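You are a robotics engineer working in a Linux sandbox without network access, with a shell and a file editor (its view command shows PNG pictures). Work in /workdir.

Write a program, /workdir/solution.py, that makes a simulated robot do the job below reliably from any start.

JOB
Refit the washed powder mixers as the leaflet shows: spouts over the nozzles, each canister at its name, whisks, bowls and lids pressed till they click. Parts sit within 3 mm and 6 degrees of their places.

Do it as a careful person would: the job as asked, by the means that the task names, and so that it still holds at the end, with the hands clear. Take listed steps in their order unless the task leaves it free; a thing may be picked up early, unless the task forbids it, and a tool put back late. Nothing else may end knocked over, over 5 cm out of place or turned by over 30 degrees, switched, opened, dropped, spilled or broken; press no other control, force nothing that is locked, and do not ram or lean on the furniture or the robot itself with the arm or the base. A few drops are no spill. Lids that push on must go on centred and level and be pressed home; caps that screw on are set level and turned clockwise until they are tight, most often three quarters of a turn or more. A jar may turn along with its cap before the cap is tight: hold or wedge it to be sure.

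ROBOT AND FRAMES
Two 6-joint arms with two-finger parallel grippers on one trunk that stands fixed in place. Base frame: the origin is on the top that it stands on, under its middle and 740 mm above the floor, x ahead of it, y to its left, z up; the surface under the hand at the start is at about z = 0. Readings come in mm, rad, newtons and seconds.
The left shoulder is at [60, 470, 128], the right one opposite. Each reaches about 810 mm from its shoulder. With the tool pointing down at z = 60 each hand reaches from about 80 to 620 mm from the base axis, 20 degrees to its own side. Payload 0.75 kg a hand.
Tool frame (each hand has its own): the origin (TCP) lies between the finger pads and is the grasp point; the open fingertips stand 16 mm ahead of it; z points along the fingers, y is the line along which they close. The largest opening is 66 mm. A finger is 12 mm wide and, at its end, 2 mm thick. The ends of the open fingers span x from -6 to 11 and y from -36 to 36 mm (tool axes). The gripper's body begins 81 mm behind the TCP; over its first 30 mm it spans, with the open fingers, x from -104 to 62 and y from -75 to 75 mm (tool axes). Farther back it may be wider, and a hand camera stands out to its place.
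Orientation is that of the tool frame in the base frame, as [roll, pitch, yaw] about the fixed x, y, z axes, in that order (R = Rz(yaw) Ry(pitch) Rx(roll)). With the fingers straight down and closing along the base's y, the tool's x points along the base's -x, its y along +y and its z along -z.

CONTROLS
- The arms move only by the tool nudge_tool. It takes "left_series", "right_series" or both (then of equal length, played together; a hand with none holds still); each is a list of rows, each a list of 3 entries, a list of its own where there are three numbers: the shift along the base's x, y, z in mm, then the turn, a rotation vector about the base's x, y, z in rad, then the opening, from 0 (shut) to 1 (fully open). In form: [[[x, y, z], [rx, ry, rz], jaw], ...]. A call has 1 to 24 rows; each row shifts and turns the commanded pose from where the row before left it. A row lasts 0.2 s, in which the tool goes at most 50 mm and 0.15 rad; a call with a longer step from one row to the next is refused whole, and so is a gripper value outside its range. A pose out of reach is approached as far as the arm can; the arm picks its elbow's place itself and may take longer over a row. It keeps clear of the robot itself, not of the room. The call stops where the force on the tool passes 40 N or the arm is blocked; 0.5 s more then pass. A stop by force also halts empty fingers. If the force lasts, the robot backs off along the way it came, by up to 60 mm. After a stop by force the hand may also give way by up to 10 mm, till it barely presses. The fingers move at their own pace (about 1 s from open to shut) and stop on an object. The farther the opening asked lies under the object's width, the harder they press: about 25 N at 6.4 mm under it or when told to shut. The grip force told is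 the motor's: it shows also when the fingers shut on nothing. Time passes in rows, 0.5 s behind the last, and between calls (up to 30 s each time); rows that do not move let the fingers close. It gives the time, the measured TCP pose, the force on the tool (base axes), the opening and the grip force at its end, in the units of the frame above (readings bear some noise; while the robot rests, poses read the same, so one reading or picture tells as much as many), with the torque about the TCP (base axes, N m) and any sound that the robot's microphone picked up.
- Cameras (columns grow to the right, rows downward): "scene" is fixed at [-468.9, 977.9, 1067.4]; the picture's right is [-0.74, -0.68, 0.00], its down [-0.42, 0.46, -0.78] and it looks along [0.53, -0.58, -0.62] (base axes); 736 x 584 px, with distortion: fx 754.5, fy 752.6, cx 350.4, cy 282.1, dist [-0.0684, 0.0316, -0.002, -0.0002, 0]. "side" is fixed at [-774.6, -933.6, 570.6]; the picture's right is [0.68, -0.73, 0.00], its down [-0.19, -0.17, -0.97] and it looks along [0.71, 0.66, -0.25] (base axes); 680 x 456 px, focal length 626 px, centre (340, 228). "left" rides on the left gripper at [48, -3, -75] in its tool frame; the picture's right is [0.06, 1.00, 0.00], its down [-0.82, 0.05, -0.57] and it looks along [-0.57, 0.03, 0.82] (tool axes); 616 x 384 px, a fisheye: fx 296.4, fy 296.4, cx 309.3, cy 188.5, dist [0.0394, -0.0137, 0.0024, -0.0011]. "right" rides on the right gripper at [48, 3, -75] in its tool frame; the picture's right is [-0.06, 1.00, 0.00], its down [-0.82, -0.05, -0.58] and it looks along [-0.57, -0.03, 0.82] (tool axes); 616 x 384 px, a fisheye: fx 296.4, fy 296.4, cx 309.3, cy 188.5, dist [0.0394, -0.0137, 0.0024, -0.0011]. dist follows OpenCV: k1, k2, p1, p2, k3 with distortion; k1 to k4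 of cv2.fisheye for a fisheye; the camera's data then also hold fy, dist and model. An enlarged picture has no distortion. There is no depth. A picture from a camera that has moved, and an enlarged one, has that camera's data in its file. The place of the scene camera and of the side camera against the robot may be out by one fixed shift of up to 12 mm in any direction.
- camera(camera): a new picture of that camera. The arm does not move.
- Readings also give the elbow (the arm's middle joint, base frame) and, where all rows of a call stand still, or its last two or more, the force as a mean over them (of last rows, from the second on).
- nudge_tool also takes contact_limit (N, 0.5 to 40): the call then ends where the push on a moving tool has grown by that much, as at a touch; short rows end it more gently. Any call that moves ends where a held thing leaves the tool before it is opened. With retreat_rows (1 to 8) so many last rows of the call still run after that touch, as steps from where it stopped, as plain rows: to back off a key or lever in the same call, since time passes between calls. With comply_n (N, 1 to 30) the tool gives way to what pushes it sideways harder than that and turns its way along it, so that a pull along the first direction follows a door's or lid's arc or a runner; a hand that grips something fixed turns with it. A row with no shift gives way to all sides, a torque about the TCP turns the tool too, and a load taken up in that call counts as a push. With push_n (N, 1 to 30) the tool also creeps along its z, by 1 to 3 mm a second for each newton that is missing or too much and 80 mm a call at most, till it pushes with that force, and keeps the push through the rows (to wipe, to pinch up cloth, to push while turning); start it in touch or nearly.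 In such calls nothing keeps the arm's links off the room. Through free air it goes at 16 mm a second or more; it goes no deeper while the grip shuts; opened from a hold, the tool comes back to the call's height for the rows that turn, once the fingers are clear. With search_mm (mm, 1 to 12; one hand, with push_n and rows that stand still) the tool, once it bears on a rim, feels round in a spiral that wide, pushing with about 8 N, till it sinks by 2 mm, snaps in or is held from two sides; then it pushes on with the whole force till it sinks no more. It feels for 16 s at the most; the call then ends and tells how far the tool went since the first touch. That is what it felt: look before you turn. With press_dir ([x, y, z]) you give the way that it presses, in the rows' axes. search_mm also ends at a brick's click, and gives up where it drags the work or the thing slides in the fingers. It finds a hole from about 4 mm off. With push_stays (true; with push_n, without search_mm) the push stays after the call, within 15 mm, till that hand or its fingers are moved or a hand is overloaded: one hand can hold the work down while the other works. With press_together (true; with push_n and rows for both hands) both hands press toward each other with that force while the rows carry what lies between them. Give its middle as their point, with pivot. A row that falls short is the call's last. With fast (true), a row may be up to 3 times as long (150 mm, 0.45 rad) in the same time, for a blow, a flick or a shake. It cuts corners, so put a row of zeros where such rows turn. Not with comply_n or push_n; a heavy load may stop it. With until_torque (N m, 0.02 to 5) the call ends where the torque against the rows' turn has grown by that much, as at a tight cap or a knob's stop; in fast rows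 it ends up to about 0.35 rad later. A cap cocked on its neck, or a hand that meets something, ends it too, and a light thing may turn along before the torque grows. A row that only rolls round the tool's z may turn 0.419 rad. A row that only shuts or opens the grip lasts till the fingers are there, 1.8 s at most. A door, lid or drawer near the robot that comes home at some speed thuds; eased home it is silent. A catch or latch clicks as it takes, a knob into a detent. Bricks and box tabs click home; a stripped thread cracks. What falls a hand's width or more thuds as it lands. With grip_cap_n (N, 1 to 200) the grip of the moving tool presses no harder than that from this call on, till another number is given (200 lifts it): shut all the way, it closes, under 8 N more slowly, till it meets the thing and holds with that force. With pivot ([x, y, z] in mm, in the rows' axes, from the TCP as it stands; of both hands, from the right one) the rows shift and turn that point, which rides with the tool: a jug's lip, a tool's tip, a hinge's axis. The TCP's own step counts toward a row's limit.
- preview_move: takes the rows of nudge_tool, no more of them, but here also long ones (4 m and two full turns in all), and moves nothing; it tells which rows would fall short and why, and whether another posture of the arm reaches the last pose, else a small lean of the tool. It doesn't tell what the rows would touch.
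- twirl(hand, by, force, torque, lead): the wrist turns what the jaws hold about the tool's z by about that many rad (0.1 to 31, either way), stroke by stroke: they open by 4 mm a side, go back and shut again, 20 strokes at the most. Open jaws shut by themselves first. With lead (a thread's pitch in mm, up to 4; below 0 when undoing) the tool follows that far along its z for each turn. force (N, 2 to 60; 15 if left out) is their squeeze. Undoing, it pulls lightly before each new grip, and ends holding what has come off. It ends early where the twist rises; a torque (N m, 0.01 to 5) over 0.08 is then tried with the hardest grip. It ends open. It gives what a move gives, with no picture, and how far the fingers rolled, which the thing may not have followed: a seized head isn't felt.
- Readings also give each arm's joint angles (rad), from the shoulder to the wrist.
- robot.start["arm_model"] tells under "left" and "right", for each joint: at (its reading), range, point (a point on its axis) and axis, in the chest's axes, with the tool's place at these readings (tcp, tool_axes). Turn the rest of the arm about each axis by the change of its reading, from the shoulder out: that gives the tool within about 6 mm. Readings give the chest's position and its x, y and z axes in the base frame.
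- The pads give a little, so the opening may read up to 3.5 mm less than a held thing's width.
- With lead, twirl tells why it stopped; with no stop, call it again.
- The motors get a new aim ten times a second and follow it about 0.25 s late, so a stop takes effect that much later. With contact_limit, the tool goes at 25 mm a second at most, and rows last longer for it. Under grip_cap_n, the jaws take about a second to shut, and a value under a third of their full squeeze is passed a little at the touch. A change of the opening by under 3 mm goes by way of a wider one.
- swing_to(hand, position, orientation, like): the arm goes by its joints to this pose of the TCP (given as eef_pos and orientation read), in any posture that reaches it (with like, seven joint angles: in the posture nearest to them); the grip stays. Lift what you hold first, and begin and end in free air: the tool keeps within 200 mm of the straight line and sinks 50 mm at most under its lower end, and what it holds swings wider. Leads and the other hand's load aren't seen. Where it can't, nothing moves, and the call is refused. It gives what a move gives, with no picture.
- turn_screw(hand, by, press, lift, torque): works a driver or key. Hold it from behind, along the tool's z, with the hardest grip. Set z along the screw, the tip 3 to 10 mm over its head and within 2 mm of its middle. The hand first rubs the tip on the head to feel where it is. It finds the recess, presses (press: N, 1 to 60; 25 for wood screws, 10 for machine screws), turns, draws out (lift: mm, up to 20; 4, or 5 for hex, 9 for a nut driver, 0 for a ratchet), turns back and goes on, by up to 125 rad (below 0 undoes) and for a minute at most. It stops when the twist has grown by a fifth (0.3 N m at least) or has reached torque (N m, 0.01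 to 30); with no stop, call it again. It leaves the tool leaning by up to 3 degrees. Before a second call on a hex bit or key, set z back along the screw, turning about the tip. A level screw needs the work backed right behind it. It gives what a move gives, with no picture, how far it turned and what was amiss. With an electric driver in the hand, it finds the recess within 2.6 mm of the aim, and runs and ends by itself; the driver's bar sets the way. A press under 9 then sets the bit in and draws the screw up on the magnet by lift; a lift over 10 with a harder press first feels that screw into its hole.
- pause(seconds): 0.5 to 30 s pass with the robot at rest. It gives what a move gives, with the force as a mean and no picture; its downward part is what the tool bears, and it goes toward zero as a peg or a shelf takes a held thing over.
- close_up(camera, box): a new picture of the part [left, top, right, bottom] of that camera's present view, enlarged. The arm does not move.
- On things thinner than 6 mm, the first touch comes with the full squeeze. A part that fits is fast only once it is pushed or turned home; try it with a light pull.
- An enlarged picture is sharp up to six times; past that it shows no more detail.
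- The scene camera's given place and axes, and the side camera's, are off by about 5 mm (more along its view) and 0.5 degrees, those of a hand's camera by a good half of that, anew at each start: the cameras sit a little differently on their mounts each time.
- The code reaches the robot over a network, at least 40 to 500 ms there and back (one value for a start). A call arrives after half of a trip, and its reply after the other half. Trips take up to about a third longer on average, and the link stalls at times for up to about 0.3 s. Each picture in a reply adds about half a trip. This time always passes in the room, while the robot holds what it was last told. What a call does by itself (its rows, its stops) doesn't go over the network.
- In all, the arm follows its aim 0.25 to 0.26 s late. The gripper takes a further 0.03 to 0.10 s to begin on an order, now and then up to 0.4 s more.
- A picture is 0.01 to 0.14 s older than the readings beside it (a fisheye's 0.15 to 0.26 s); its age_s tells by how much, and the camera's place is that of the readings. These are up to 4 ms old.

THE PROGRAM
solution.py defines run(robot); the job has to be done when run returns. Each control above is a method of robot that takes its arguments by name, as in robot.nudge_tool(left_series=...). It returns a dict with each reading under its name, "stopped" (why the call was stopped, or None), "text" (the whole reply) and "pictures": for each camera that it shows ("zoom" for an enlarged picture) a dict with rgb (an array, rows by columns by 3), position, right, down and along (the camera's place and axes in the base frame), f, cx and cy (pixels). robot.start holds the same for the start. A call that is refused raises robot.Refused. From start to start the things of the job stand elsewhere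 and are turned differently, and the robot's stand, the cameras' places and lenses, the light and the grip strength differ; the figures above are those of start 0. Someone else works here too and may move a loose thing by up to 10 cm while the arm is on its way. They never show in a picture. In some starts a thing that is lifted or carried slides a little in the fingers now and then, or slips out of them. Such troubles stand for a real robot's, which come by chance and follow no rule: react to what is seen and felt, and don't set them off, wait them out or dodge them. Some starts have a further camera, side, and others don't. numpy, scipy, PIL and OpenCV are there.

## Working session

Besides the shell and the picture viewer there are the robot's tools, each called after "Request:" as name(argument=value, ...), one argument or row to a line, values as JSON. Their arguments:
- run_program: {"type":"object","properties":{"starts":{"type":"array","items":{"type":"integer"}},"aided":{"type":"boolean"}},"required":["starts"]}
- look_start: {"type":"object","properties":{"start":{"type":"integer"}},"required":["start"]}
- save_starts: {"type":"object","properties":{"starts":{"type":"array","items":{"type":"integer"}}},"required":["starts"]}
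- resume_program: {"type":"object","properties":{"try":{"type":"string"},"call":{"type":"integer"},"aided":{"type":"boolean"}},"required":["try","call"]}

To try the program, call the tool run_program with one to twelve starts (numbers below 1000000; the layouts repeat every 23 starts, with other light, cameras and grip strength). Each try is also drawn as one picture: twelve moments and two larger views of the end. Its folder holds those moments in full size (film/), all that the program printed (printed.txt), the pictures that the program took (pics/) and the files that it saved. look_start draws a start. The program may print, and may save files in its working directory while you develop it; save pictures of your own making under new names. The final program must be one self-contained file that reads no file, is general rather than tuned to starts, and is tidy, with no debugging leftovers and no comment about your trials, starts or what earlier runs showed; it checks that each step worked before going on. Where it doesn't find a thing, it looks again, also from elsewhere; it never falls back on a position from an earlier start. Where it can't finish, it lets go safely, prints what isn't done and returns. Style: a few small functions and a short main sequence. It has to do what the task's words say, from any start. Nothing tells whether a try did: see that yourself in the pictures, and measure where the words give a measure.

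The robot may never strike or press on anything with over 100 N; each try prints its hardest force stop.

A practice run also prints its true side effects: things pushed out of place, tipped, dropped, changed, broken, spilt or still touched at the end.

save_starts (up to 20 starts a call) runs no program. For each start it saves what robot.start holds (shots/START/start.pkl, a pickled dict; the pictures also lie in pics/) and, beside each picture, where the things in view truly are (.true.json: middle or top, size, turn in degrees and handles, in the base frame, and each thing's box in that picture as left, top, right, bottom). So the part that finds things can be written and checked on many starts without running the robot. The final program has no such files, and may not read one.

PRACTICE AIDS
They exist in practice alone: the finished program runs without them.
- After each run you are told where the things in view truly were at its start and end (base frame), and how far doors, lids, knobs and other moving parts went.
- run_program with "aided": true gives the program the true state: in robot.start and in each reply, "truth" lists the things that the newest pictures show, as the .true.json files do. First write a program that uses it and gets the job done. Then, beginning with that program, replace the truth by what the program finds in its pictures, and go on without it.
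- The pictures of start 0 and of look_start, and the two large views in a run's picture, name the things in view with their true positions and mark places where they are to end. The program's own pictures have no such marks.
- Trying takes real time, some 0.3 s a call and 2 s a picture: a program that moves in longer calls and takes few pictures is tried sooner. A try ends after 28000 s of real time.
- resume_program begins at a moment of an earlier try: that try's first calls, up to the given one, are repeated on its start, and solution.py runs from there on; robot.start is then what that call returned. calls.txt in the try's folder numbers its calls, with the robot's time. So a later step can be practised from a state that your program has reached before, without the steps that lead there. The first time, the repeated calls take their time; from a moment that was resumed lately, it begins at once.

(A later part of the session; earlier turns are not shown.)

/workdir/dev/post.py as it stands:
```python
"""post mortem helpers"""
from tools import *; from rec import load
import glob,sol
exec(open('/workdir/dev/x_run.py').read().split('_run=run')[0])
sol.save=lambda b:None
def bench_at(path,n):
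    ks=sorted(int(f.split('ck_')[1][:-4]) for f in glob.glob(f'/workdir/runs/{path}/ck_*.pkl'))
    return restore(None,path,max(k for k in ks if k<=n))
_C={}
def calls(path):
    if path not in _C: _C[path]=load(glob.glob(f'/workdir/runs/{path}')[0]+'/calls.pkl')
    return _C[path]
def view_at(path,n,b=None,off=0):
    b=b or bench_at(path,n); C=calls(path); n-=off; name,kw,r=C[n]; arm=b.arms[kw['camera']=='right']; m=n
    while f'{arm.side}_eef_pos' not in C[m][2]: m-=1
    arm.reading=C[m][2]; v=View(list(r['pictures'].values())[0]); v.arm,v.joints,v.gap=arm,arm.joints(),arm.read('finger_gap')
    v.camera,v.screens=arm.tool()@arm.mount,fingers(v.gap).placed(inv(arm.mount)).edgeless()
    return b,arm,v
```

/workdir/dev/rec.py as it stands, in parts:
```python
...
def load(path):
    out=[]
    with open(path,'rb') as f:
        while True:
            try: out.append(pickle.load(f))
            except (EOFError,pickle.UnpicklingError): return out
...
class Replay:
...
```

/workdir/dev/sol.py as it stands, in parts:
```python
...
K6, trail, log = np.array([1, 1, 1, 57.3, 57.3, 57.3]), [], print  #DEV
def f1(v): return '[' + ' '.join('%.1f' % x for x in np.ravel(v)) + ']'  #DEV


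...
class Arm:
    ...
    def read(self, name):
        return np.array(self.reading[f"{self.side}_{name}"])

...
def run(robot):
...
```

```bash
cd /workdir; for s in 42; do echo "=== $s"; sed -n '/TAKE matcha/,$p' runs/022_start$s/log.txt | cut -c1-170 | head -60; done;  echo == 27; sed -n '/TAKE cocoa/,$p' runs/022_start27/log.txt | cut -c1-170 | head -20; ls runs/022_start42 | head -40 | tr '\n' ' '; cat runs/022_start42/printed.txt | tail -5
```

```text
=== 42
TAKE matcha canister right call 306 cost 0.0 lean 0 width 55.8 direct False
  see matcha canister 308 sup 0.83 873 [3.1 0.6 2.1 0.5 -0.1 -0.0]
  settle 6.1,-53.5/1.7 2.2,0.6/0.3
  see matcha canister 310 sup 0.82 786 [0.2 -0.4 0.5 -0.1 -0.1 -0.1]
  settle 2.0,-22.5/0.3 1.3,0.4/0.6
  gap 55.1 22.9 [0.7 -1.6 1.3 0.3 -0.4 -0.2]
  held 314 sup 0.78 845 [0.2 -0.2 0.8 0.0 0.2 0.0] 2 gap 54.9
  stopover cost 1.0
  turn cost 0.0
  held 316 sup 0.75 735 [0.3 -0.0 -0.2 0.0 -0.2 -0.1] 2 gap 54.9
  settle 7.1,-34.8/1.7 0.9,-0.9/0.2
   set down [0.7 0.1 -0.8 0.1 -0.2 0.0] F [0.6 1.1 4.3] gap 55.1
   open [-1.3 -1.3 -0.7 -0.1 -0.0 -0.1] F [-0.3 -0.6 0.7] gap 65.9
TAKE matcha canister left call 321 cost 1.1 lean 30 width 55.8 direct True
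  see matcha canister 324 sup 0.71 965 [-2.7 -1.0 1.0 -0.4 0.2 0.2]
  settle 27.2,-26.6/3.0 2.4,-0.9/0.4
  see matcha canister 326 sup 0.71 1048 [-0.3 -1.9 1.0 -0.2 0.1 0.1]
  settle 9.3,-20.9/0.3 2.2,0.0/0.3 1.2,-1.1/0.8
  gap 55.1 22.9 [0.6 2.0 -1.4 0.9 0.1 0.0]
  held 331 sup 0.73 1040 [1.4 3.0 -0.8 0.6 -0.2 0.2] 2 gap 55.1
  turn cost 0.2
  path room -1
  held 335 sup 0.79 1040 [-4.3 1.7 -5.9 1.3 3.1 -0.3] 2 gap 54.9
  mach sup 0.68 1867 [0.1 -0.7 -0.9 0.1 -0.2 -0.0]
  settle 287.7,-0.7/146.3 279.9,-3.0/141.3 273.0,3.1/139.0 266.3,10.9/136.9 259.3,17.6/134.4 252.6,25.7/131.9
  held 346 sup 0.57 1040 [-0.0 -0.0 -1.6 0.8 1.0 0.2] 6 gap 54.9
  mach sup 0.49 2088 [0.5 -0.5 0.4 0.1 0.3 0.5]
  settle 252.5,21.4/132.6 244.3,27.9/130.1 234.3,35.6/126.1 223.5,43.5/120.7 210.2,42.3/115.8 194.1,38.6/108.7
   over [-187.8 48.8 -27.2 3.1 1.9 108.6] F [-3.8 8.3 -4.4] gap 54.9
   down [-181.5 47.4 -33.1 2.9 1.9 107.8] F [-0.9 0.8 -0.1] gap 54.9
   push [-180.2 47.2 -50.8 3.0 1.8 107.5] F [0.9 -3.8 0.6] gap 54.9
  held 360 sup 0.63 1040 [0.2 -0.0 1.6 -1.2 -0.6 -0.1] 3 gap 54.9
  mach sup 0.52 1362 [-0.0 0.3 -1.0 -0.1 -0.1 -0.4]
  held 361 sup 0.63 1040 [0.0 0.0 -0.0 -0.0 -0.0 -0.0] 2 gap 54.9
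  mach sup 0.51 1294 [0.5 0.9 -0.6 0.1 -0.2 -0.3]
   open [-178.6 49.2 -53.5 1.5 2.2 106.7] F [0.9 -0.5 0.1] gap 65.9
  mach sup 0.64 1541 [-0.8 -1.2 0.7 -0.1 0.1 0.4]
  CHECK matcha canister 365 sup 0.16 [0.3 -0.1 0.1 0.1 0.3 0.1] sup 0.17 [3.9 0.6 -3.0 6.2 3.3 1.1]
Trying again: the matcha canister is not in its seat
  LOOKED FOR matcha canister ('[121.5 85.1 8.1]', '[-0.0 -0.0 1.0]', np.float64(0.1748053130826914))
TAKE matcha canister left call 372 cost 1.5 lean 20 width 55.8 direct True
  see matcha canister 374 sup 0.17 1053 [9.6 4.6 -1.7 -1.3 0.9 0.6]
Trying again: the matcha canister is not where it was
  LOOKED FOR matcha canister None
Trying again: a matcha canister cannot be found
  LOOKED FOR matcha canister None
Trying again: a matcha canister cannot be found
  LOOKED FOR matcha canister None
Trying again: a matcha canister cannot be found
  LOOKED FOR matcha canister None
Trying again: a matcha canister cannot be found
  LOOKED FOR matcha canister None
Trying again: a matcha canister cannot be found
  LOOKED FOR matcha canister None
Trying again: a matcha canister cannot be found
  LOOKED FOR matcha canister None
Trying again: a matcha canister cannot be found
  LOOKED FOR matcha canister None
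Trying again: a matcha canister cannot be found
  LOOKED FOR matcha canister None
== 27
TAKE cocoa canister left call 340 cost 1.5 lean 40 width 55.8 direct True
  see cocoa canister 342 sup 0.71 1182 [-2.1 0.5 -2.7 -0.2 0.3 0.2]
  settle 22.6,-43.1/1.7 0.3,0.3/0.2
  see cocoa canister 344 sup 0.70 1048 [0.9 1.2 1.3 0.4 -0.1 -0.2]
  settle 12.2,-17.3/0.6 0.6,-0.4/0.5
  gap 55.2 22.6 [-0.1 0.4 0.2 -0.0 0.0 0.4]
  held 348 sup 0.73 1034 [-0.1 0.2 1.4 0.0 -0.1 -0.2] 2 gap 55.2
  turn cost 0.1
  path room -10
Trying again: no clear way for the hand
  stopover cost 1.5
  turn cost 0.0
  held 353 sup 0.75 1048 [2.9 -2.8 0.0 -1.9 -2.0 -0.1] 2 gap 55.2
  settle 3.5,-29.8/2.8 0.5,0.4/0.2
   set down [0.8 -0.9 -0.7 -0.2 -0.3 -0.1] F [1.2 0.6 6.4] gap 55.2
   open [-0.2 0.3 -0.6 -0.0 -0.3 0.2] F [0.8 -1.6 0.1] gap 66.0
TAKE cocoa canister left call 358 cost 1.5 lean 40 width 55.8 direct True
  see cocoa canister 360 sup 0.65 1179 [-0.8 1.2 -1.6 -0.2 -0.1 0.1]
  settle 30.8,-39.2/1.2 0.5,0.0/0.3
  see cocoa canister 362 sup 0.67 1047 [0.4 -0.7 0.6 -0.1 -0.1 -0.1]
calls.pkl calls.txt ck_113.pkl ck_139.pkl ck_165.pkl ck_192.pkl ck_212.pkl ck_240.pkl ck_265.pkl ck_274.pkl ck_306.pkl ck_321.pkl ck_36.pkl ck_365.pkl ck_374.pkl ck_414.pkl ck_448.pkl ck_482.pkl ck_516.pkl ck_550.pkl ck_584.pkl ck_618.pkl ck_62.pkl ck_652.pkl ck_88.pkl film film.png log.txt pics printed.txt solution.py 
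```

```bash
cd /workdir; export OMP_NUM_THREADS=1 OPENBLAS_NUM_THREADS=1; cat > dev/t15.py <<'E'
from post import *
p=sys.argv[1]; C=calls(p); side=sys.argv[2]
for n in range(int(sys.argv[3]),int(sys.argv[4])):
    name,kw,r=C[n]
    if side+'_eef_pos' in r:
        rows=kw.get(side+'_series',[])
        print(n,len(rows),'sum',f1(np.sum([x[0] for x in rows],0)) if rows else '',f1(r[side+'_eef_pos']),np.round(r[side+'_joint angles'],2),'t %.1f'%r['time'],(r['stopped'] or '')[:60])
print(C[0][2]['arm_model'][side]['range'])
E
python3 dev/t15.py 022_start42 left 329 340; python3 dev/t15.py 022_start31 left 326 334;  python3 - <<'E'
import sys; sys.path.insert(0,'/workdir/dev')
from post import *
C=calls('022_start42')
for n in (332,333,334): print(C[n][2]['text'][:420].replace('\n',' | '))
E
```

```text
329 2 sum [0.0 0.0 0.0] [158.1 -139.4 96.6] [1.27 0.73 0.   1.01 0.52 1.06 2.22] t 729.4 
330 13 sum [10.9 12.3 44.2] [161.6 -128.0 120.1] [1.26 0.68 0.   1.01 0.52 1.12 2.24] t 732.6 
332 24 sum [25.0 298.7 130.3] [155.2 117.9 267.1] [1.1  0.35 0.   1.12 0.49 2.19 0.71] t 738.0 
333 24 sum [223.7 -105.6 1.8] [156.5 119.5 265.9] [1.09 0.35 0.   1.12 0.48 2.19 0.69] t 738.7 
334 3 sum [0.6 -0.9 -3.6] [156.7 120.0 262.6] [1.09 0.34 0.   1.13 0.48 2.18 0.68] t 739.9 
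336 24 sum [171.1 -37.1 -11.2] [162.3 122.9 263.9] [1.09 0.34 0.   1.12 0.44 2.19 0.59] t 743.5 
337 15 sum [85.0 -19.1 -1.2] [162.9 122.5 264.7] [1.09 0.34 0.   1.12 0.44 2.19 0.58] t 744.2 
338 24 sum [174.5 -41.6 -20.5] [166.8 120.8 259.9] [1.09 0.36 0.   1.11 0.42 2.19 0.54] t 745.9 
339 14 sum [77.4 -18.1 -2.7] [168.5 121.0 258.4] [1.09 0.36 0.   1.11 0.4  2.19 0.52] t 746.6 
[[-3.05433, 3.05433], [-1.81514, 1.22173], [0.0, 0.0], [0.03491, 3.10669], [-3.05433, 3.05433], [-1.8326, 2.19911], [-3.05433, 3.05433]]
326 2 sum [0.0 0.0 0.0] [159.5 -140.1 97.8] [1.27 0.73 0.   1.   0.52 1.06 2.23] t 874.1 
327 13 sum [11.2 12.2 44.3] [165.1 -129.9 120.7] [1.25 0.7  0.   0.98 0.5  1.13 2.24] t 877.7 
329 24 sum [27.4 299.4 128.8] [164.1 126.8 265.7] [1.09 0.33 0.   1.13 0.42 2.19 0.64] t 883.8 
330 24 sum [213.5 -107.7 4.2] [165.2 128.5 265.8] [1.09 0.32 0.   1.14 0.41 2.19 0.62] t 885.0 
331 3 sum [0.5 -0.8 -3.7] [165.3 128.5 262.2] [1.09 0.32 0.   1.15 0.41 2.18 0.61] t 886.6 
333 24 sum [167.8 -47.6 -15.1] [169.3 129.6 265.1] [1.09 0.32 0.   1.13 0.39 2.18 0.55] t 891.1 
[[-3.05433, 3.05433], [-1.81514, 1.22173], [0.0, 0.0], [0.03491, 3.10669], [-3.05433, 3.05433], [-1.8326, 2.19911], [-3.05433, 3.05433]]
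time: 738.0 | left_eef_pos: [155.2, 117.9, 267.1] | left_orientation: [-3.04, -0.672, 2.538] | left_contact_force: [3.4, -7.7, 1.3] | left_moment: [-0.07, -0.01, 0.09] | left_finger_gap: 54.9 | left_grip_force: 23.3 | left_joint angles: [1.096, 0.347, 0.0, 1.115, 0.489, 2.189, 0.71] | left_elbow: [131.9, 329.0, 390.0] | left hand out of reach, approached as far as the arm can: row 21 (row 21: joint 5 at its end (1 is at the shoulder);
time: 738.7 | left_eef_pos: [156.5, 119.5, 265.9] | left_orientation: [-3.035, -0.67, 2.52] | left_contact_force: [3.2, -8.3, 1.8] | left_moment: [-0.03, -0.08, 0.11] | left_finger_gap: 54.9 | left_grip_force: 23.5 | left_joint angles: [1.094, 0.346, 0.0, 1.121, 0.48, 2.189, 0.688] | left_elbow: [131.9, 329.8, 390.1] | left hand out of reach, approached as far as the arm can: row 1 (row 1: joint 5 at its end (1 is at the shoulder); sh
time: 739.9 | left_eef_pos: [156.7, 120.0, 262.6] | left_orientation: [-3.037, -0.672, 2.52] | left_contact_force: [3.8, -8.6, 1.0] | left_moment: [0.1, 0.04, 0.01] | left_finger_gap: 54.9 | left_grip_force: 23.4 | left_joint angles: [1.094, 0.344, 0.0, 1.134, 0.475, 2.182, 0.681] | left_elbow: [131.9, 329.8, 390.1] | right_eef_pos: [307.5, -467.7, 322.3] | right_orientation: [-3.14, 0.103, 3.123] | right_contact_force: [0.2, -0.2, -0.2] | 
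```

```bash
cd /workdir; export OMP_NUM_THREADS=1 OPENBLAS_NUM_THREADS=1; cp dev/sol.py dev/sol22.py; cat > dev/t16.py <<'E'
"""collect the travel problems of run 022"""
import sys,pickle,io,contextlib; sys.path.insert(0,'/workdir/dev')
import sol22 as S, numpy as np
from rec import *
S.save=lambda b:None; S.log=lambda *a:None
KINDS=[S.SEAL,S.WHISK,S.NOZZLE,S.BOWL,S.TRAP,S.MATCHA,S.COCOA,S.LID]
for s in sys.argv[1:]:
    R=Replay(f'/workdir/runs/022_start{s}'); P=[]; old=S.clear_path
    def cp(arm,start,goal,solids):
        r=old(arm,start,goal,solids)
        P.append(dict(run=s,n=R.n,side=arm.side,errors=arm.errors.copy(),start=start,goal=goal,solids=solids,jaw=arm.jaw,gap=arm.read('finger_gap'),load=arm.load and (KINDS.index(arm.load.kind),arm.load.in_hand.copy()),ok=r is not None)); return r
    S.clear_path=cp
    try:
        with contextlib.redirect_stdout(io.StringIO()): S.run(R)
    except (End,Exception) as e: print(s,'end',repr(e)[:80])
    S.clear_path=old; print(s,R.n,len(P),sum(not p['ok'] for p in P),flush=True); pickle.dump(P,open(f'/workdir/dev/cache/paths_{s}.pkl','wb'))
E
(python3 -u dev/t16.py 24 44 25 27 37 28 > /tmp/p1.txt 2>&1 &) ; (python3 -u dev/t16.py 29 39 45 49 31 42 > /tmp/p2.txt 2>&1 &); python3 - <<'E'
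import sys; sys.path.insert(0,'/workdir/dev')
from post import *
C=calls('022_start42')
print([k for k in C[332][2] if not k.startswith(('left_','right_'))]); t=C[332][2]['text']; print(t[t.index('left hand out'):][:600])
E
echo === 37; tail -n +18 runs/022_start37/log.txt | cut -c1-170 | head -62
```

```text
['stopped', 'text', 'time', 'left hand out of reach, approached as far as the arm can', "left joints allow a turn about the tool's z of", 'chest position', 'chest axes', 'pictures']
left hand out of reach, approached as far as the arm can: row 21 (row 21: joint 5 at its end (1 is at the shoulder); short by 16.0 mm and 0.105 rad)
right_eef_pos: [307.5, -467.7, 322.2]
right_orientation: [-3.14, 0.103, 3.123]
right_contact_force: [-0.2, 0.2, 0.5]
right_moment: [-0.02, -0.02, 0.0]
right_finger_gap: 65.9
right_grip_force: 0.1
right_joint angles: [0.014, -0.387, 0.0, 1.644, -0.005, 1.784, 0.031]
right_elbow: [1.9, -470.9, 428.0]
left joints allow a turn about the tool's z of: [3.665, -2.269]
chest position: [0.1, 0.1, 128.1]
chest axes: [[1.0, 0.0, 0.0], [0.0, 1.0, 0.0], [0.0, 
=== 37
green [np.int64(1794), np.int64(0)]
TAKE seal left call 35 cost 0.7 lean 10 width 40.0 direct True
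  see seal 38 sup 0.93 401 [-1.2 2.0 0.7 -0.0 0.2 1.8]
  settle 6.9,-43.3/2.0 0.5,-1.0/0.3
  see seal 40 sup 0.94 401 [-0.2 0.1 0.1 0.1 0.0 0.8]
  settle 3.1,-24.3/1.1 1.4,1.1/0.6
  gap 23.2 3.4 [1.0 -0.9 1.4 -0.3 -0.1 -0.2]
  held 44 sup 0.86 386 [-0.4 0.5 0.5 0.4 0.2 -0.3] 2 gap 22.0
  turn cost 0.9
  held 47 sup 0.76 390 [-0.1 -0.1 -0.0 -0.0 0.7 -0.4] 2 gap 22.0
  mach sup 0.82 974 [1.1 0.3 0.1 -0.1 0.1 0.1]
  settle 3.2,-22.9/1.2 0.7,0.0/0.2
  held 49 sup 0.78 387 [0.0 0.0 -0.1 0.6 -0.7 -0.3] 2 gap 22.0
  mach sup 0.84 642 [0.3 -0.1 0.0 0.1 0.0 0.1]
  settle 0.8,-5.4/0.8 1.1,1.0/0.1 1.0,2.0/0.2 0.3,2.2/0.5
   over [0.0 0.3 11.6 -0.4 -0.1 0.3] F [0.1 -0.9 1.4] gap 39.0
   down [1.7 0.2 5.0 -0.3 -0.5 0.5] F [-1.2 2.3 11.2] gap 39.0
   push [1.6 0.2 4.7 -0.4 -0.5 0.5] F [-1.1 -1.2 5.1] gap 39.0
  held 55 sup 0.71 388 [-2.1 -0.1 1.8 -1.6 16.1 0.1] 5 gap 39.0
  mach sup 0.85 553 [0.1 -0.2 -0.1 0.1 0.0 0.1]
    STOP 56 stopped in row 6 (left hand): it sank and bears again, or is held from two sides; the commanded pose is now the measured one
   search [-0.6 -0.5 2.4 -1.1 16.3 0.0] F [0.1 -1.4 4.8] gap 39.0
   open [-1.0 -1.4 2.7 -1.4 16.3 0.1] F [0.6 -0.5 -0.1] gap 58.0
  mach sup 0.86 1276 [-0.6 -0.3 -0.2 -0.0 -0.1 -0.0]
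  CHECK seal 60 sup 0.75 [-0.4 -0.3 0.6 0.1 0.2 0.2] sup 0.75 [-0.5 -0.3 0.9 0.4 0.4 1.5]
TAKE seal left call 60 cost 0.8 lean 10 width 40.0 direct True
  see seal 62 sup 0.90 404 [-1.2 -0.0 0.9 0.1 0.1 2.0]
  settle 7.0,-52.9/2.9 1.5,0.3/0.3
  see seal 64 sup 0.86 401 [-0.9 0.0 -0.3 0.0 0.1 0.8]
  settle 4.0,-23.4/1.0 0.3,0.2/0.5
  gap 22.2 5.3 [-0.0 -0.2 0.8 -0.2 -0.0 0.0]
  held 68 sup 0.80 381 [0.9 -0.3 0.6 -0.2 -0.3 -1.4] 2 gap 22.5
  turn cost 0.5
  held 71 sup 0.75 382 [-0.6 -0.1 0.6 -0.2 1.0 -1.2] 2 gap 22.2
  mach sup 0.80 1074 [1.1 0.2 -1.1 0.1 0.0 0.2]
  settle 4.7,-21.7/2.3 1.2,0.0/0.2
  held 73 sup 0.78 379 [0.4 0.0 -0.5 0.2 -0.7 -1.1] 2 gap 22.5
  mach sup 0.87 626 [0.2 0.3 -0.0 0.1 0.0 0.1]
  settle 1.7,-4.9/1.3 1.7,1.6/0.6 0.5,2.9/0.5
   over [-0.1 0.5 10.9 0.1 0.4 0.2] F [-1.1 2.0 0.3] gap 39.2
   down [2.5 -1.6 7.6 -0.5 -0.3 -0.0] F [-2.0 1.3 5.5] gap 39.2
   push [2.5 -1.5 7.3 -0.5 -0.2 -0.0] F [-1.0 3.7 8.2] gap 39.0
  held 78 sup 0.82 394 [-1.4 0.1 1.8 1.0 6.9 -0.5] 2 gap 39.0
  mach sup 0.85 601 [0.1 0.0 -0.0 -0.0 -0.1 -0.1]
    STOP 79 stopped in row 6 (left hand): it sank and bears again, or is held from two sides; the commanded pose is now the measured one
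   search [2.4 -1.1 3.5 0.2 6.3 -0.5] F [-0.8 2.3 0.5] gap 39.2
   open [2.5 -1.8 3.4 -0.0 6.2 -0.6] F [-0.1 0.3 0.2] gap 58.2
  mach sup 0.86 1342 [-0.2 -0.2 -0.2 -0.0 0.2 -0.1]
  CHECK seal 83 sup 0.29 [0.7 2.0 0.6 -0.2 2.7 0.3] sup 0.51 [0.6 -0.7 6.8 4.6 7.8 -0.9]
TAKE whisk left call 83 cost 0.1 lean 10 width 13 direct True
  see whisk 85 sup 0.81 138 [-0.5 -0.5 1.5 -0.4 0.1 -0.1]
  settle 4.6,-58.9/2.6 1.8,2.3/0.5
  see whisk 87 sup 0.85 138 [-0.5 0.6 -0.9 -0.1 -0.0 -0.3]
  settle 4.6,-21.9/0.3 0.2,-0.6/0.5
  gap 12.0 26.9 [0.7 0.4 -0.1 -0.2 0.1 -0.2]
  held 91 sup 0.72 118 [0.1 0.2 1.1 -0.9 -0.2 -0.1] 2 gap 12.0
  turn cost 0.0
  held 94 sup 0.78 119 [-0.5 -0.1 0.8 0.4 -1.5 0.0] 2 gap 12.0
  mach sup 0.77 789 [0.9 0.5 0.1 -0.2 0.1 0.0]
  settle 7.6,-16.6/3.0 1.5,0.3/0.5 1.2,0.9/0.3
  held 97 sup 0.80 119 [-0.0 -0.0 0.0 -0.0 0.1 -0.1] 2 gap 12.0
  mach sup 0.80 694 [0.4 -0.4 -0.1 0.2 0.0 0.2]
```

```bash
cd /workdir; cat > dev/stat.py <<'E'
import sys,glob,re
run,kind=sys.argv[1],sys.argv[2]
for p in sorted(glob.glob(f'/workdir/runs/{run}_start*/log.txt')):
    for blk in open(p).read().split('TAKE ')[1:]:
        if not blk.startswith(kind): continue
        L=blk.split('\n'); out=[p.split('start')[1][:-8],re.sub(r'.*(left|right) call (\d+).*lean (\d+).*',lambda m:m[1][0]+m[2]+' L'+m[3],L[0])]
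        for l in L[1:]:
            w=l.split()
            if w and w[0] in('over','down','push','search','open') or w and w[0].startswith('push'):
                v=re.search(r'\[(.*?)\]',l)[1].split()
                if w[0] in ('over','down','search','open') or len(sys.argv)>3: out.append(w[0][:2]+'('+' '.join(v[:3])+')')
            if w and w[0]=='CHECK': out.append('CK '+' '.join(a+'('+' '.join(b.split()[:3])+')' for a,b in re.findall(r'sup (\S+) \[(.*?)\]',l)))
            if w and w[0]=='Trying': out.append('!'+l[14:44])
            if w and w[0]=='HEARD': out.append('*'+w[-1])
        print(*out)
E
python3 dev/stat.py 022 seal
```

```text
24 l36 L10 ov(0.2 0.3 14.7) do(-0.9 -0.1 3.9) op(-1.2 0.7 1.1) CK 0.73(0.1 0.0 0.4) 0.73(0.1 0.0 0.5)
24 l60 L30 !stopped in row 19 (left hand): op(-0.0 0.5 -0.4)
24 r88 L10 ov(-0.2 -0.2 13.6) do(0.2 0.6 4.5) se(-1.7 -0.0 2.3) op(-0.2 -4.0 2.8) CK 0.74(-0.5 -0.4 0.7) 0.74(-0.6 -0.4 1.0)
25 r36 L10 !the seal is not where it was
25 r50 L10 ov(-0.0 -0.4 13.8) do(0.2 0.1 4.9) se(-1.1 -0.2 1.5) op(-0.5 -1.3 1.7) CK 0.73(-0.2 -0.2 0.6) 0.73(-0.3 -0.2 0.8)
25 l73 L10 ov(1.3 -0.8 17.0) do(-0.3 0.4 1.0) op(-2.6 3.2 0.9) CK 0.73(-0.5 0.4 0.8) 0.74(-0.6 0.4 1.0)
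27 l35 L10 *thud !the hand was stopped on its wa
27 l53 L20 ov(-0.6 0.0 12.6) do(-0.4 0.3 1.2) op(-0.4 3.0 1.8) CK 0.82(-0.1 0.9 1.0) 0.80(0.0 1.0 1.2)
27 r76 L20 ov(0.4 0.5 14.1) do(1.2 0.9 7.0) se(0.1 0.7 4.5) op(0.8 -3.7 5.9) CK 0.75(-0.5 -0.1 0.8) 0.75(-0.6 -0.1 0.9)
28 l35 L10 ov(0.3 -0.3 16.4) do(-0.2 -0.4 5.6) se(-1.9 0.5 2.2) op(-0.0 3.5 2.2) CK 0.68(0.2 -0.3 0.4) 0.68(0.1 -0.4 0.5)
28 l58 L20 ov(0.0 -0.8 16.0) do(2.3 -1.8 4.8) se(1.9 -0.3 -0.2) op(0.8 -4.7 0.2) CK 0.48(0.5 -1.5 2.8) 0.65(0.1 -0.2 5.0) !the seal does not sit right
28 r84 L20 !the seal did not come up !the seal is not in the fingers !no hand can get at the seal !no hand can get at the seal !no hand can get at the seal !no hand can get at the seal !no hand can get at the seal !no hand can get at the seal !no hand can get at the seal !no hand can get at the seal
29 r35 L10 !the seal is not where it was
29 r48 L10 ov(0.4 -0.0 16.3) do(1.0 -0.8 5.6) se(-1.3 -0.0 1.9) op(-2.6 -2.3 1.8) CK 0.72(-0.1 -0.1 0.4) 0.72(-0.2 -0.1 0.5)
29 l75 L10 ov(-0.4 0.6 11.4) do(1.6 -0.7 5.2) se(-0.7 0.0 -0.8) op(-0.1 -1.2 -0.8) CK 0.75(-0.5 -0.2 0.5) 0.76(-0.6 -0.1 0.7)
31 l36 L10 ov(-0.6 0.0 12.1) do(1.3 -0.4 4.6) se(-1.5 0.2 1.5) op(-0.4 -0.6 1.5) CK 0.74(-0.2 -0.3 0.5) 0.73(-0.3 -0.3 0.6)
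31 l59 L20 op(-0.5 -0.6 2.0)
31 r80 L10 ov(-0.1 0.1 12.9) do(2.1 0.0 6.7) se(0.2 -0.2 1.2) op(0.6 -0.4 1.3) CK 0.76(-0.3 0.1 0.4) 0.77(-0.4 0.1 0.6)
37 l35 L10 ov(0.0 0.3 11.6) do(1.7 0.2 5.0) se(-0.6 -0.5 2.4) op(-1.0 -1.4 2.7) CK 0.75(-0.4 -0.3 0.6) 0.75(-0.5 -0.3 0.9)
37 l60 L10 ov(-0.1 0.5 10.9) do(2.5 -1.6 7.6) se(2.4 -1.1 3.5) op(2.5 -1.8 3.4) CK 0.29(0.7 2.0 0.6) 0.51(0.6 -0.7 6.8)
39 r36 L10 ov(-0.2 0.3 11.2) do(0.9 1.6 7.6) se(1.2 0.9 2.7) op(1.3 0.4 3.0) CK 0.78(-0.4 0.0 0.5) 0.78(-0.5 0.0 0.7)
39 l59 L10 ov(0.0 0.6 11.3) do(2.2 -0.9 5.6) se(-0.6 -0.4 -0.2) op(-0.3 -0.8 0.0) CK 0.73(-0.2 0.1 0.5) 0.73(-0.3 0.1 0.6)
42 l36 L10 ov(-0.2 -0.0 12.3) do(1.6 -1.6 8.4) se(1.3 -0.6 2.6) op(2.3 -1.6 2.5) CK 0.34(-0.1 0.3 -0.9) 0.49(-0.9 -0.2 7.4)
42 l62 L20 ov(0.6 0.3 15.3) do(0.0 0.5 2.7) op(0.2 1.0 1.2) CK 0.86(0.3 0.4 0.9) 0.84(0.4 0.5 1.1)
44 l32 L10 ov(-0.0 -0.1 14.4) do(0.2 -0.0 2.0) op(0.1 0.3 1.9) CK 0.71(0.2 -0.4 0.8) 0.70(0.1 -0.4 1.0)
44 r55 L20 ov(-0.3 -0.1 12.8) do(-1.0 0.5 4.1) op(0.0 0.5 1.5) CK 0.89(-0.2 0.0 0.5) 0.90(-0.1 0.1 0.6)
45 l33 L10 ov(0.3 0.3 11.7) do(1.6 -0.4 4.9) se(-0.8 -0.1 2.1) op(-1.7 0.5 2.3) CK 0.76(-0.4 0.1 0.6) 0.77(-0.5 0.0 0.8)
45 r59 L10 ov(0.0 -0.0 12.6) do(0.8 0.6 7.5) se(-1.4 -0.6 2.3) op(-1.5 -0.0 2.7) CK 0.80(-0.2 0.4 0.8) 0.80(-0.3 0.4 1.0)
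49 l32 L10 ov(-0.1 -0.7 16.0) do(-0.2 0.1 1.2) op(-0.9 0.7 1.4) CK 0.71(-0.2 0.3 0.8) 0.72(-0.4 0.3 1.0)
49 r69 L10 ov(0.2 -0.1 13.1) do(2.1 0.5 4.5) se(0.3 -0.2 1.1) op(0.8 0.9 1.0) CK 0.81(-0.6 -0.0 0.7) 0.80(-0.6 -0.0 0.8)
```

```bash
cd /workdir; python3 dev/stat.py 022 nozzle; echo; sed -n '/TAKE nozzle/,/TAKE bowl/p' runs/022_start39/log.txt | cut -c1-150 | head -75
```

```text
24 r204 L0 ov(-0.4 0.1 25.6) do(-1.0 -0.2 1.9) op(-1.6 -6.3 0.2) CK 0.73(-0.6 -0.4 -0.2) 0.72(-0.7 -0.7 -0.3)
24 r230 L30 ov(-0.8 0.4 24.1) do(4.5 5.5 20.9) se(0.1 -0.7 -0.6) op(-0.5 3.0 -0.1) CK 0.73(1.2 -0.1 -0.6) 0.82(1.8 -0.1 -1.1)
25 r176 L0 ov(-0.5 0.1 25.0) do(-0.9 0.7 4.2) op(-2.7 -1.4 -0.8) CK 0.74(-0.8 -0.4 -0.4) 0.71(-1.4 -0.6 -0.9)
25 l202 L0 ov(0.1 -0.8 22.2) do(0.3 -1.5 3.9) op(0.5 0.6 -0.6) CK 0.73(0.3 1.2 0.0) 0.74(0.4 1.7 0.2)
27 r152 L0 ov(0.4 -0.6 24.7) do(-1.9 1.9 18.6) se(1.5 -0.4 -0.1) op(1.1 0.6 0.0) CK 0.73(-0.3 0.3 -0.5) 0.73(-0.6 0.6 -0.8)
27 l175 L10 ov(-0.1 -1.6 27.3) do(-0.5 0.2 1.4) op(-0.6 5.4 2.0) CK 0.71(-0.1 0.4 -0.4) 0.70(0.1 0.3 -0.6)
29 r153 L0 ov(0.1 -0.0 23.6) do(-0.7 -0.1 5.2) op(1.7 -0.8 0.8) CK 0.71(0.3 -0.3 -0.4) 0.70(0.2 -0.1 -0.7)
29 l176 L10 ov(-0.2 -0.2 24.6) do(-2.8 -2.0 14.8) se(1.7 0.9 0.7) op(2.5 0.7 1.3) CK 0.70(-0.7 0.6 -0.5) 0.69(-0.9 0.4 -0.8)
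31 r160 L0 ov(0.1 0.2 24.4) do(0.5 0.6 1.8) op(-0.3 -0.9 -2.0) CK 0.78(-0.0 -0.3 -0.3) 0.78(-0.1 -0.5 -0.5)
31 l185 L10 ov(-0.2 -0.6 22.2) do(-0.5 -0.7 4.0) op(-1.5 1.7 0.6) CK 0.70(-0.4 -0.5 0.1) 0.70(-0.7 -0.6 0.5)
39 l125 L30 ov(0.2 -0.6 24.7) do(9.3 -3.2 18.5) se(-2.6 -0.3 1.5) op(-0.5 8.5 2.5) CK 0.68(0.6 0.2 0.0) 0.68(0.8 -0.1 0.7)
39 r155 L50 !the nozzle did not come up
39 r180 L50 !stopped in row 7 (right hand):
39 r190 L50 !stopped in row 11 (right hand)
39 r196 L50 !stopped in row 7 (right hand):
39 r203 L50 !stopped in row 7 (right hand):
39 r210 L50 !stopped in row 11 (right hand)
39 r216 L50 !stopped in row 12 (right hand)
39 r222 L50 !the nozzle did not come up op(-0.2 -0.6 -0.9)
39 r241 L0 !the hand was stopped on its wa
39 r259 L0 ov(0.0 -0.1 26.3) do(-0.7 2.8 17.1) se(-6.0 -1.4 10.1) op(5.5 1.3 17.5) CK 0.38(1.3 1.6 -0.0) 0.40(3.3 -1.2 -5.6)
42 r139 L0 ov(-0.4 -0.5 23.8) do(0.5 0.4 3.5) op(-0.6 0.0 -0.7) CK 0.73(0.1 -0.1 -0.3) 0.73(0.1 -0.1 -0.3)
42 r165 L10 ov(-2.2 -0.7 26.0) do(1.6 0.7 4.8) op(1.1 -2.0 -0.0) CK 0.72(0.7 -0.5 -0.1) 0.73(1.1 -0.7 -0.4)
44 r155 L0 ov(-0.0 0.2 22.7) do(1.3 1.6 3.8) op(-0.6 0.6 1.3) CK 0.70(0.2 -0.1 -0.4) 0.69(-0.2 -0.5 -0.9)
44 l180 L10 ov(0.5 0.5 24.9) do(0.4 0.2 4.2) se(0.0 -1.1 4.8) op(0.5 0.1 4.7) CK 0.73(0.1 0.3 -0.3) 0.72(0.1 0.4 -0.2)
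45 r141 L0 ov(0.1 -0.5 24.2) do(1.4 1.1 2.0) op(0.2 -3.0 -1.1) CK 0.72(0.3 -0.2 -0.1) 0.71(0.5 -0.2 0.0)
45 l168 L0 ov(-0.9 -0.6 27.7) do(0.1 0.4 2.0) op(0.7 1.8 0.1) CK 0.71(-0.1 0.5 -0.6) 0.70(-0.1 0.7 -1.0)
49 l54 L30 op(0.2 -0.2 2.1)
49 r151 L0 ov(-0.3 -0.3 26.1) do(0.3 -0.1 -0.5) op(-0.4 -0.9 -0.9) CK 0.74(0.1 -0.7 -0.7) 0.83(0.3 -1.1 -0.8)
49 l173 L0 ov(0.4 -0.1 24.4) do(0.2 -0.8 1.3) op(-0.7 -0.1 -1.6) CK 0.70(0.4 0.5 -0.9) 0.82(0.1 0.5 -1.5)

TAKE nozzle left call 125 cost 1.0 lean 30 width 23.1 direct True
  see nozzle 128 sup 0.72 156 [1.0 0.4 -0.6 0.5 -1.2 -0.2]
  settle 27.8,-44.0/4.1 0.6,-1.0/0.2
  see nozzle 130 sup 0.75 153 [0.1 -0.6 0.8 0.0 -0.6 -1.2]
  settle 15.6,-17.4/1.5 1.6,0.1/0.2 1.9,-1.2/0.9 1.4,2.7/0.1 1.1,3.9/0.4 0.5,-0.4/0.2
  gap 22.0 22.3 [-1.0 1.0 -2.4 -0.1 0.1 -0.1]
  held 138 sup 0.73 160 [-0.1 0.6 -1.8 0.0 1.9 1.1] 2 gap 22.0
  turn cost 0.1
  held 141 sup 0.58 156 [-0.0 -0.0 0.2 -0.0 0.1 0.0] 6 gap 22.0
  mach sup 0.87 257 [1.5 -0.3 -0.6 0.1 0.6 0.3]
  settle 6.1,-32.2/3.6 1.3,1.2/0.4
  held 143 sup 0.61 160 [0.2 -0.1 -0.1 -0.1 -0.3 -0.0] 6 gap 22.0
  mach sup 0.88 277 [0.1 0.0 1.0 0.1 0.4 -0.1]
  settle 1.3,-5.1/0.2 1.3,-0.6/0.2 2.0,1.0/0.3 0.6,0.4/0.5
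   over [0.2 -0.6 24.7 -0.1 -0.4 -0.2] F [1.8 -0.8 1.1] gap 22.0
   down [9.3 -3.2 18.5 -1.5 -2.2 -0.3] F [0.0 4.7 19.7] gap 22.0
   push [6.7 0.2 12.5 -0.7 -1.3 0.0] F [2.7 -0.8 3.1] gap 22.0
  held 149 sup 0.62 150 [-6.0 0.3 2.5 0.7 11.8 -0.3] 4 gap 22.0
  mach sup 0.88 275 [0.1 -0.3 -0.2 -0.1 0.2 -0.0]
   search [-2.6 -0.3 1.5 -0.3 11.3 -2.3] F [-2.7 -6.1 5.3] gap 22.0
  held 151 sup 0.68 150 [-1.3 0.5 0.9 0.7 2.3 -0.2] 2 gap 22.0
  mach sup 0.84 398 [-0.2 0.6 0.1 0.0 0.2 -0.0]
   open [-0.5 8.5 2.5 1.4 13.8 -0.9] F [-2.1 2.3 5.2] gap 40.8
  mach sup 0.87 288 [0.6 -0.7 0.0 0.2 0.0 0.2]
  CHECK nozzle 155 sup 0.68 [0.6 0.2 0.0 -0.5 0.5 -0.1] sup 0.68 [0.8 -0.1 0.7 -1.1 -0.1 -5.0]
TAKE nozzle right call 155 cost 12.0 lean 50 width 23.1 direct True
  see nozzle 159 sup 0.71 140 [0.4 -0.3 1.9 -1.3 -0.2 -0.5]
  settle 30.3,-34.1/2.2 21.3,-24.2/1.6 21.4,-23.6/1.6 21.5,-23.4/1.6 21.4,-23.3/1.6 21.5,-23.2/1.6
  see nozzle 165 sup 0.70 142 [-0.0 0.1 0.0 0.2 -0.6 0.1]
  settle 33.7,-42.7/1.8 33.8,-42.6/2.0 33.8,-42.5/2.0 33.9,-42.4/2.0 33.9,-42.3/2.0 34.0,-42.3/2.0
  gap 0.0 2.1 [14.9 30.8 -41.8 -0.8 -1.4 -0.8]
Trying again: the nozzle did not come up
  LOOKED FOR nozzle ('[232.4 -260.2 6.2]', '[0.2 -0.9 0.2]', np.float64(0.6229840262451302))
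TAKE nozzle right call 180 cost 14.8 lean 50 width 23.1 direct True
  see nozzle 182 sup 0.71 142 [0.2 0.4 1.2 1.2 -0.0 -1.7]
  settle 21.2,-38.1/2.3 2.7,3.8/1.1 1.5,4.2/0.8
  see nozzle 185 sup 0.73 142 [-0.4 0.0 -0.3 0.5 0.0 0.1]
    STOP 189 stopped in row 7 (right hand): the force on the tool passed its limit at 52 N (the readings are from after the stop); the commanded pose 
Trying again: stopped in row 7 (right hand): the force on the tool passed its limit at 52 N (the readings are from after the stop); the commanded pose
TAKE nozzle right call 190 cost 10.8 lean 50 width 23.1 direct True
  see nozzle 192 sup 0.72 142 [0.1 -0.1 0.4 -0.4 -0.1 -0.0]
  settle 13.2,-16.1/1.2 2.5,-2.5/1.0 2.5,-2.2/0.9 2.1,-2.2/0.5 21.6,-37.2/0.8 1.5,2.2/0.5
  see nozzle 194 sup 0.73 142 [-0.2 -0.2 -0.4 0.3 0.1 0.1]
    STOP 195 stopped in row 11 (right hand): the force on the tool passed its limit at 47 N (the readings are from after the stop); the commanded pose
Trying again: stopped in row 11 (right hand): the force on the tool passed its limit at 47 N (the readings are from after the stop); the commanded pos
TAKE nozzle right call 196 cost 10.7 lean 50 width 23.1 direct True
  see nozzle 198 sup 0.70 142 [-0.1 -0.2 0.4 -0.3 -0.0 -0.0]
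  settle 13.1,-18.0/0.6 20.8,-36.8/0.9 1.6,2.8/0.7
  see nozzle 200 sup 0.72 142 [0.1 0.2 -0.4 0.3 0.1 0.0]
    STOP 202 stopped in row 7 (right hand): the force on the tool passed its limit at 47 N (the readings are from after the stop); the commanded pose 
Trying again: stopped in row 7 (right hand): the force on the tool passed its limit at 47 N (the readings are from after the stop); the commanded pose
TAKE nozzle right call 203 cost 10.9 lean 50 width 23.1 direct True
  see nozzle 205 sup 0.72 142 [0.2 -0.0 0.5 -0.3 -0.0 -0.0]
  settle 13.8,-17.4/0.8 1.5,-2.2/0.4 21.3,-36.9/0.8 1.8,2.7/0.5
  see nozzle 207 sup 0.72 142 [-0.1 -0.1 -0.6 0.3 0.0 0.0]
    STOP 209 stopped in row 7 (right hand): the force on the tool passed its limit at 48 N (the readings are from after the stop); the commanded pose 
Trying again: stopped in row 7 (right hand): the force on the tool passed its limit at 48 N (the readings are from after the stop); the commanded pose
TAKE nozzle right call 210 cost 11.0 lean 50 width 23.1 direct True
  see nozzle 212 sup 0.71 142 [0.3 -0.1 0.6 -0.3 -0.2 -0.1]
  settle 13.6,-17.7/0.7 1.2,-2.5/0.0 22.1,-36.9/1.0 1.6,3.4/0.7
  see nozzle 214 sup 0.74 142 [-0.4 0.2 -0.4 0.3 0.1 0.1]
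    STOP 215 stopped in row 11 (right hand): the force on the tool passed its limit at 40 N (the readings are from after the stop); the commanded pose
Trying again: stopped in row 11 (right hand): the force on the tool passed its limit at 40 N (the readings are from after the stop); the commanded pos
TAKE nozzle right call 216 cost 10.4 lean 50 width 23.1 direct True
  see nozzle 218 sup 0.72 140 [0.3 -0.2 0.2 -0.4 -0.2 -0.1]
  settle 13.3,-16.8/0.8 21.8,-38.7/0.8 0.9,2.5/0.7
  see nozzle 220 sup 0.72 142 [-0.0 0.4 -0.2 0.4 0.1 0.2]
    STOP 221 stopped in row 12 (right hand): the force on the tool passed its limit at 48 N (the readings are from after the stop); the commanded pose
Trying again: stopped in row 12 (right hand): the force on the tool passed its limit at 48 N (the readings are from after the stop); the commanded pos
TAKE nozzle right call 222 cost 10.8 lean 50 width 23.1 direct True
  see nozzle 224 sup 0.73 142 [0.3 -0.2 0.5 -0.3 -0.1 -0.1]
  settle 13.2,-17.6/0.9 20.8,-36.3/1.0 1.4,3.1/0.8
  see nozzle 226 sup 0.75 142 [-0.5 0.1 -0.6 0.3 0.0 0.1]
  settle 13.2,-17.2/1.0 0.3,-2.6/0.6 1.3,-2.3/0.5 1.0,-1.9/0.8
    STOP 230 stopped in row 1 (right hand): the force on the tool passed its limit at 46 N (the readings are from after the stop); the commanded pose 
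```

```bash
cd /workdir; cat /tmp/p1.txt /tmp/p2.txt; for k in whisk bowl; do python3 dev/stat.py 022 $k | sed 's/ ov([^)]*)//' | cut -c1-190; done
```

```text
24 521 72 4
29 end End('end of log')
29 572 69 1
24 l114 L10 !the whisk is not where it was
24 l125 L10 do(0.3 0.0 5.1) *snap op(-1.4 1.6 1.5) CK 0.79(-0.4 0.1 0.9) 0.80(-0.6 0.1 1.4)
24 l152 L35 op(-0.6 0.7 0.3)
24 r175 L10 do(-0.6 0.8 6.1) *snap se(-0.6 0.0 3.0) op(-0.6 0.0 2.9) CK 0.80(-0.3 0.1 1.1) 0.80(-0.5 0.1 1.4)
25 r99 L10 do(-0.4 -0.0 5.2) *snap op(-1.1 -1.0 1.1) CK 0.76(-0.4 0.1 1.1) 0.77(-0.6 0.1 1.7)
25 l126 L10 !the whisk did not come up
25 l147 L10 do(1.2 -0.6 6.3) se(-1.3 -0.2 2.6) *snap op(-4.0 5.7 1.1) CK 0.79(-0.2 -0.1 0.9) 0.81(-0.4 -0.1 1.3)
27 l101 L10 do(-0.1 -0.3 6.2) *snap op(-1.6 -0.1 -1.9) CK 0.83(-0.2 0.1 0.3) 0.83(-0.3 0.0 0.5)
27 r125 L10 do(0.1 0.3 5.6) *snap op(-2.4 -0.1 0.5) CK 0.83(-0.2 0.0 0.3) 0.83(-0.3 0.1 0.5)
29 l99 L10 do(-0.4 -0.1 5.7) *snap op(-0.7 0.5 1.9) CK 0.86(-0.2 -0.0 0.5) 0.86(-0.3 -0.0 0.6)
29 r123 L10 do(-0.2 0.3 5.4) *snap op(-0.0 -0.1 1.0) CK 0.76(-0.4 0.1 1.4) 0.78(-0.7 0.1 2.2)
31 l104 L10 do(-0.3 -0.0 5.5) *snap op(-1.7 1.7 -0.1) CK 0.82(-0.2 0.0 0.3) 0.83(-0.3 0.0 0.6)
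31 l138 L20 do(0.1 -0.3 4.6) *snap op(-1.8 -0.8 0.1) CK 0.77(-0.2 0.1 0.3) 0.77(-0.2 0.1 0.3)
37 l83 L10 do(-0.3 -0.2 4.9) *snap op(-1.3 0.7 0.6) CK 0.79(-0.3 -0.0 0.5) 0.79(-0.3 -0.0 0.8)
37 l106 L30 !no clear way for the hand
37 l106 L30 !no clear way for the hand
37 l106 L30 !no clear way for the hand
37 l106 L30 !no clear way for the hand
37 l106 L30 !no clear way for the hand
37 l106 L30 !no clear way for the hand
37 l106 L30 !no clear way for the hand
37 l106 L30 !no clear way for the hand
37 l106 L30 !no clear way for the hand
37 l106 L30 !no clear way for the hand
37 l106 L30 !no clear way for the hand
39 l83 L10 do(-0.1 -0.0 5.5) *snap op(-0.5 -0.2 1.9) CK 0.80(-0.3 0.0 0.9) 0.81(-0.5 0.0 1.3)
39 l105 L10 *snap do(0.0 0.5 2.9) op(-1.0 0.6 2.4) CK 0.78(0.0 0.0 0.9) 0.74(0.3 0.1 2.8)
42 r88 L10 do(-0.5 0.1 5.1) *snap op(-1.8 -1.1 0.8) CK 0.83(-0.2 0.1 -0.1) 0.83(-0.2 0.1 -0.1)
42 l113 L10 do(0.6 0.1 9.8) *snap op(-0.6 0.7 1.0) CK 0.84(0.0 0.1 0.5) 0.78(0.2 0.3 2.2)
44 r82 L10 do(-0.5 0.4 4.0) *snap op(-1.4 -0.9 1.7) CK 0.83(-0.3 0.1 0.9) 0.83(-0.5 0.1 1.3)
44 l107 L5 op(-0.6 0.4 3.4)
44 l124 L10 do(1.8 -0.8 6.1) *snap se(-3.7 0.3 1.5) op(-3.8 -0.2 1.4) CK 0.81(-0.2 -0.1 0.8) 0.82(-0.4 -0.1 1.4)
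45 l85 L10 do(-0.1 -0.0 6.3) *snap se(-1.3 -0.1 2.9) op(-2.2 -0.6 2.7) CK 0.77(-0.2 -0.1 1.1) 0.78(-0.4 -0.1 1.7)
45 l113 L10 do(-0.1 0.1 5.9) *snap op(-1.9 -0.4 1.1) CK 0.84(-0.3 0.0 0.3) 0.84(-0.3 0.0 0.5)
49 l92 L10 do(-0.3 -0.2 6.3) *snap se(-1.5 -0.2 4.3) op(-0.9 -1.0 3.6) CK 0.78(-0.4 0.0 1.5) 0.79(-0.7 -0.0 2.4)
49 r120 L20 do(-0.5 -0.1 6.1) *snap op(-0.2 -1.7 -0.9) CK 0.92(-0.2 -0.0 0.4) 0.92(-0.2 -0.0 0.6)
24 r260 L0 do(2.1 -0.2 1.0) *snap op(-0.1 0.5 -1.2) CK 0.77(-0.6 0.2 -0.7) 0.78(-0.7 0.2 -0.9)
24 r284 L10 do(0.2 1.1 1.4) *snap op(-0.3 0.9 -0.0) CK 0.72(-0.2 0.3 -0.3) 0.72(-0.2 0.4 -0.4)
25 r232 L0 do(-0.0 -0.1 2.9) *snap op(-0.6 -0.4 -1.6) CK 0.77(-0.3 0.2 -0.7) 0.77(-0.3 0.2 -0.9)
25 r254 L30 do(1.2 0.3 -0.2) *snap op(2.9 -2.5 -2.0) CK 0.83(0.3 -0.1 -0.3) 0.83(0.3 -0.1 -0.3)
27 r203 L0 do(0.9 0.5 2.4) *snap op(0.7 -0.1 -0.6) CK 0.76(-0.5 0.5 -0.6) 0.76(-0.6 0.6 -0.7)
27 r227 L40 do(0.4 0.6 0.5) *snap op(-0.2 0.3 -2.7) CK 0.76(0.2 1.2 -0.2) 0.78(0.5 2.1 -0.3)
29 r209 L0 do(0.4 0.1 1.1) *snap op(0.4 0.6 -0.2) CK 0.76(-0.6 0.1 -0.7) 0.74(-0.6 0.3 -0.7)
29 r238 L0 op(-0.5 -1.2 -1.7)
29 l256 L0 do(-0.1 -0.3 2.2) *snap op(-0.4 -1.2 -1.1) CK 0.79(-0.4 0.1 -1.0) 0.79(-0.4 0.2 -1.1)
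31 r211 L0 do(0.5 0.1 1.7) *snap op(-0.7 -0.3 -1.2) CK 0.78(-0.4 0.2 -1.0) 0.79(-0.4 0.4 -1.1)
31 r234 L20 do(0.3 -0.6 4.0) *snap op(0.9 0.9 -1.1) CK 0.71(-0.2 0.2 -0.3) 0.71(-0.2 0.2 -0.2)
39 r287 L0 do(0.6 -0.3 1.4) *snap op(0.9 -1.2 -1.9) CK 0.79(-0.4 0.2 -1.0) 0.79(-0.6 0.2 -1.1)
39 r314 L0 op(-0.2 -0.6 -0.7)
39 l331 L0 do(2.6 -3.5 8.4) se(-2.9 -0.2 0.6) *snap op(-0.4 -2.1 -1.9) CK 0.69(-0.4 -0.2 -0.7) 0.69(-0.5 -0.2 -0.8)
42 r192 L0 do(-0.1 -0.1 2.1) *snap op(-1.4 1.0 -1.5) CK 0.81(-0.3 0.0 -1.1) 0.81(-0.3 0.1 -1.2)
42 r212 L20 do(0.7 1.9 7.0) *snap se(1.4 1.4 -0.3) op(2.1 1.5 -0.0) CK 0.71(-0.1 0.1 -0.3) 0.70(0.0 0.1 -0.2)
44 r208 L0 do(5.5 -0.8 4.0) *snap op(-4.8 2.9 -5.3) CK 0.74(-0.4 0.3 -1.5) 0.74(-0.6 0.2 -1.9)
44 r233 L0 op(-1.8 -2.3 1.1)
44 l252 L0 do(0.4 -2.6 5.4) *snap op(1.3 0.0 -1.9) CK 0.77(-0.6 -0.0 -0.8) 0.77(-0.6 -0.0 -0.9)
45 r195 L0 do(-0.0 -0.8 2.0) *snap op(-1.0 -0.6 -2.8) CK 0.79(-0.5 0.1 -0.9) 0.79(-0.5 0.1 -1.0)
45 r217 L30 do(1.6 1.7 6.8) *snap op(-0.9 0.4 -1.4) CK 0.86(0.3 0.0 -1.4) 0.86(0.3 0.1 -1.6)
49 r197 L0 do(0.2 0.6 2.6) *snap op(-0.5 0.5 -1.3) CK 0.69(-0.4 -0.1 -0.9) 0.65(-0.7 0.5 -0.5)
49 r226 L0 op(-0.9 -1.9 -1.2)
49 l242 L0 do(0.8 -2.0 7.0) *snap op(-1.0 -0.3 -1.4) CK 0.71(-0.2 0.2 -0.4) 0.70(-0.3 0.3 -0.3)
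```

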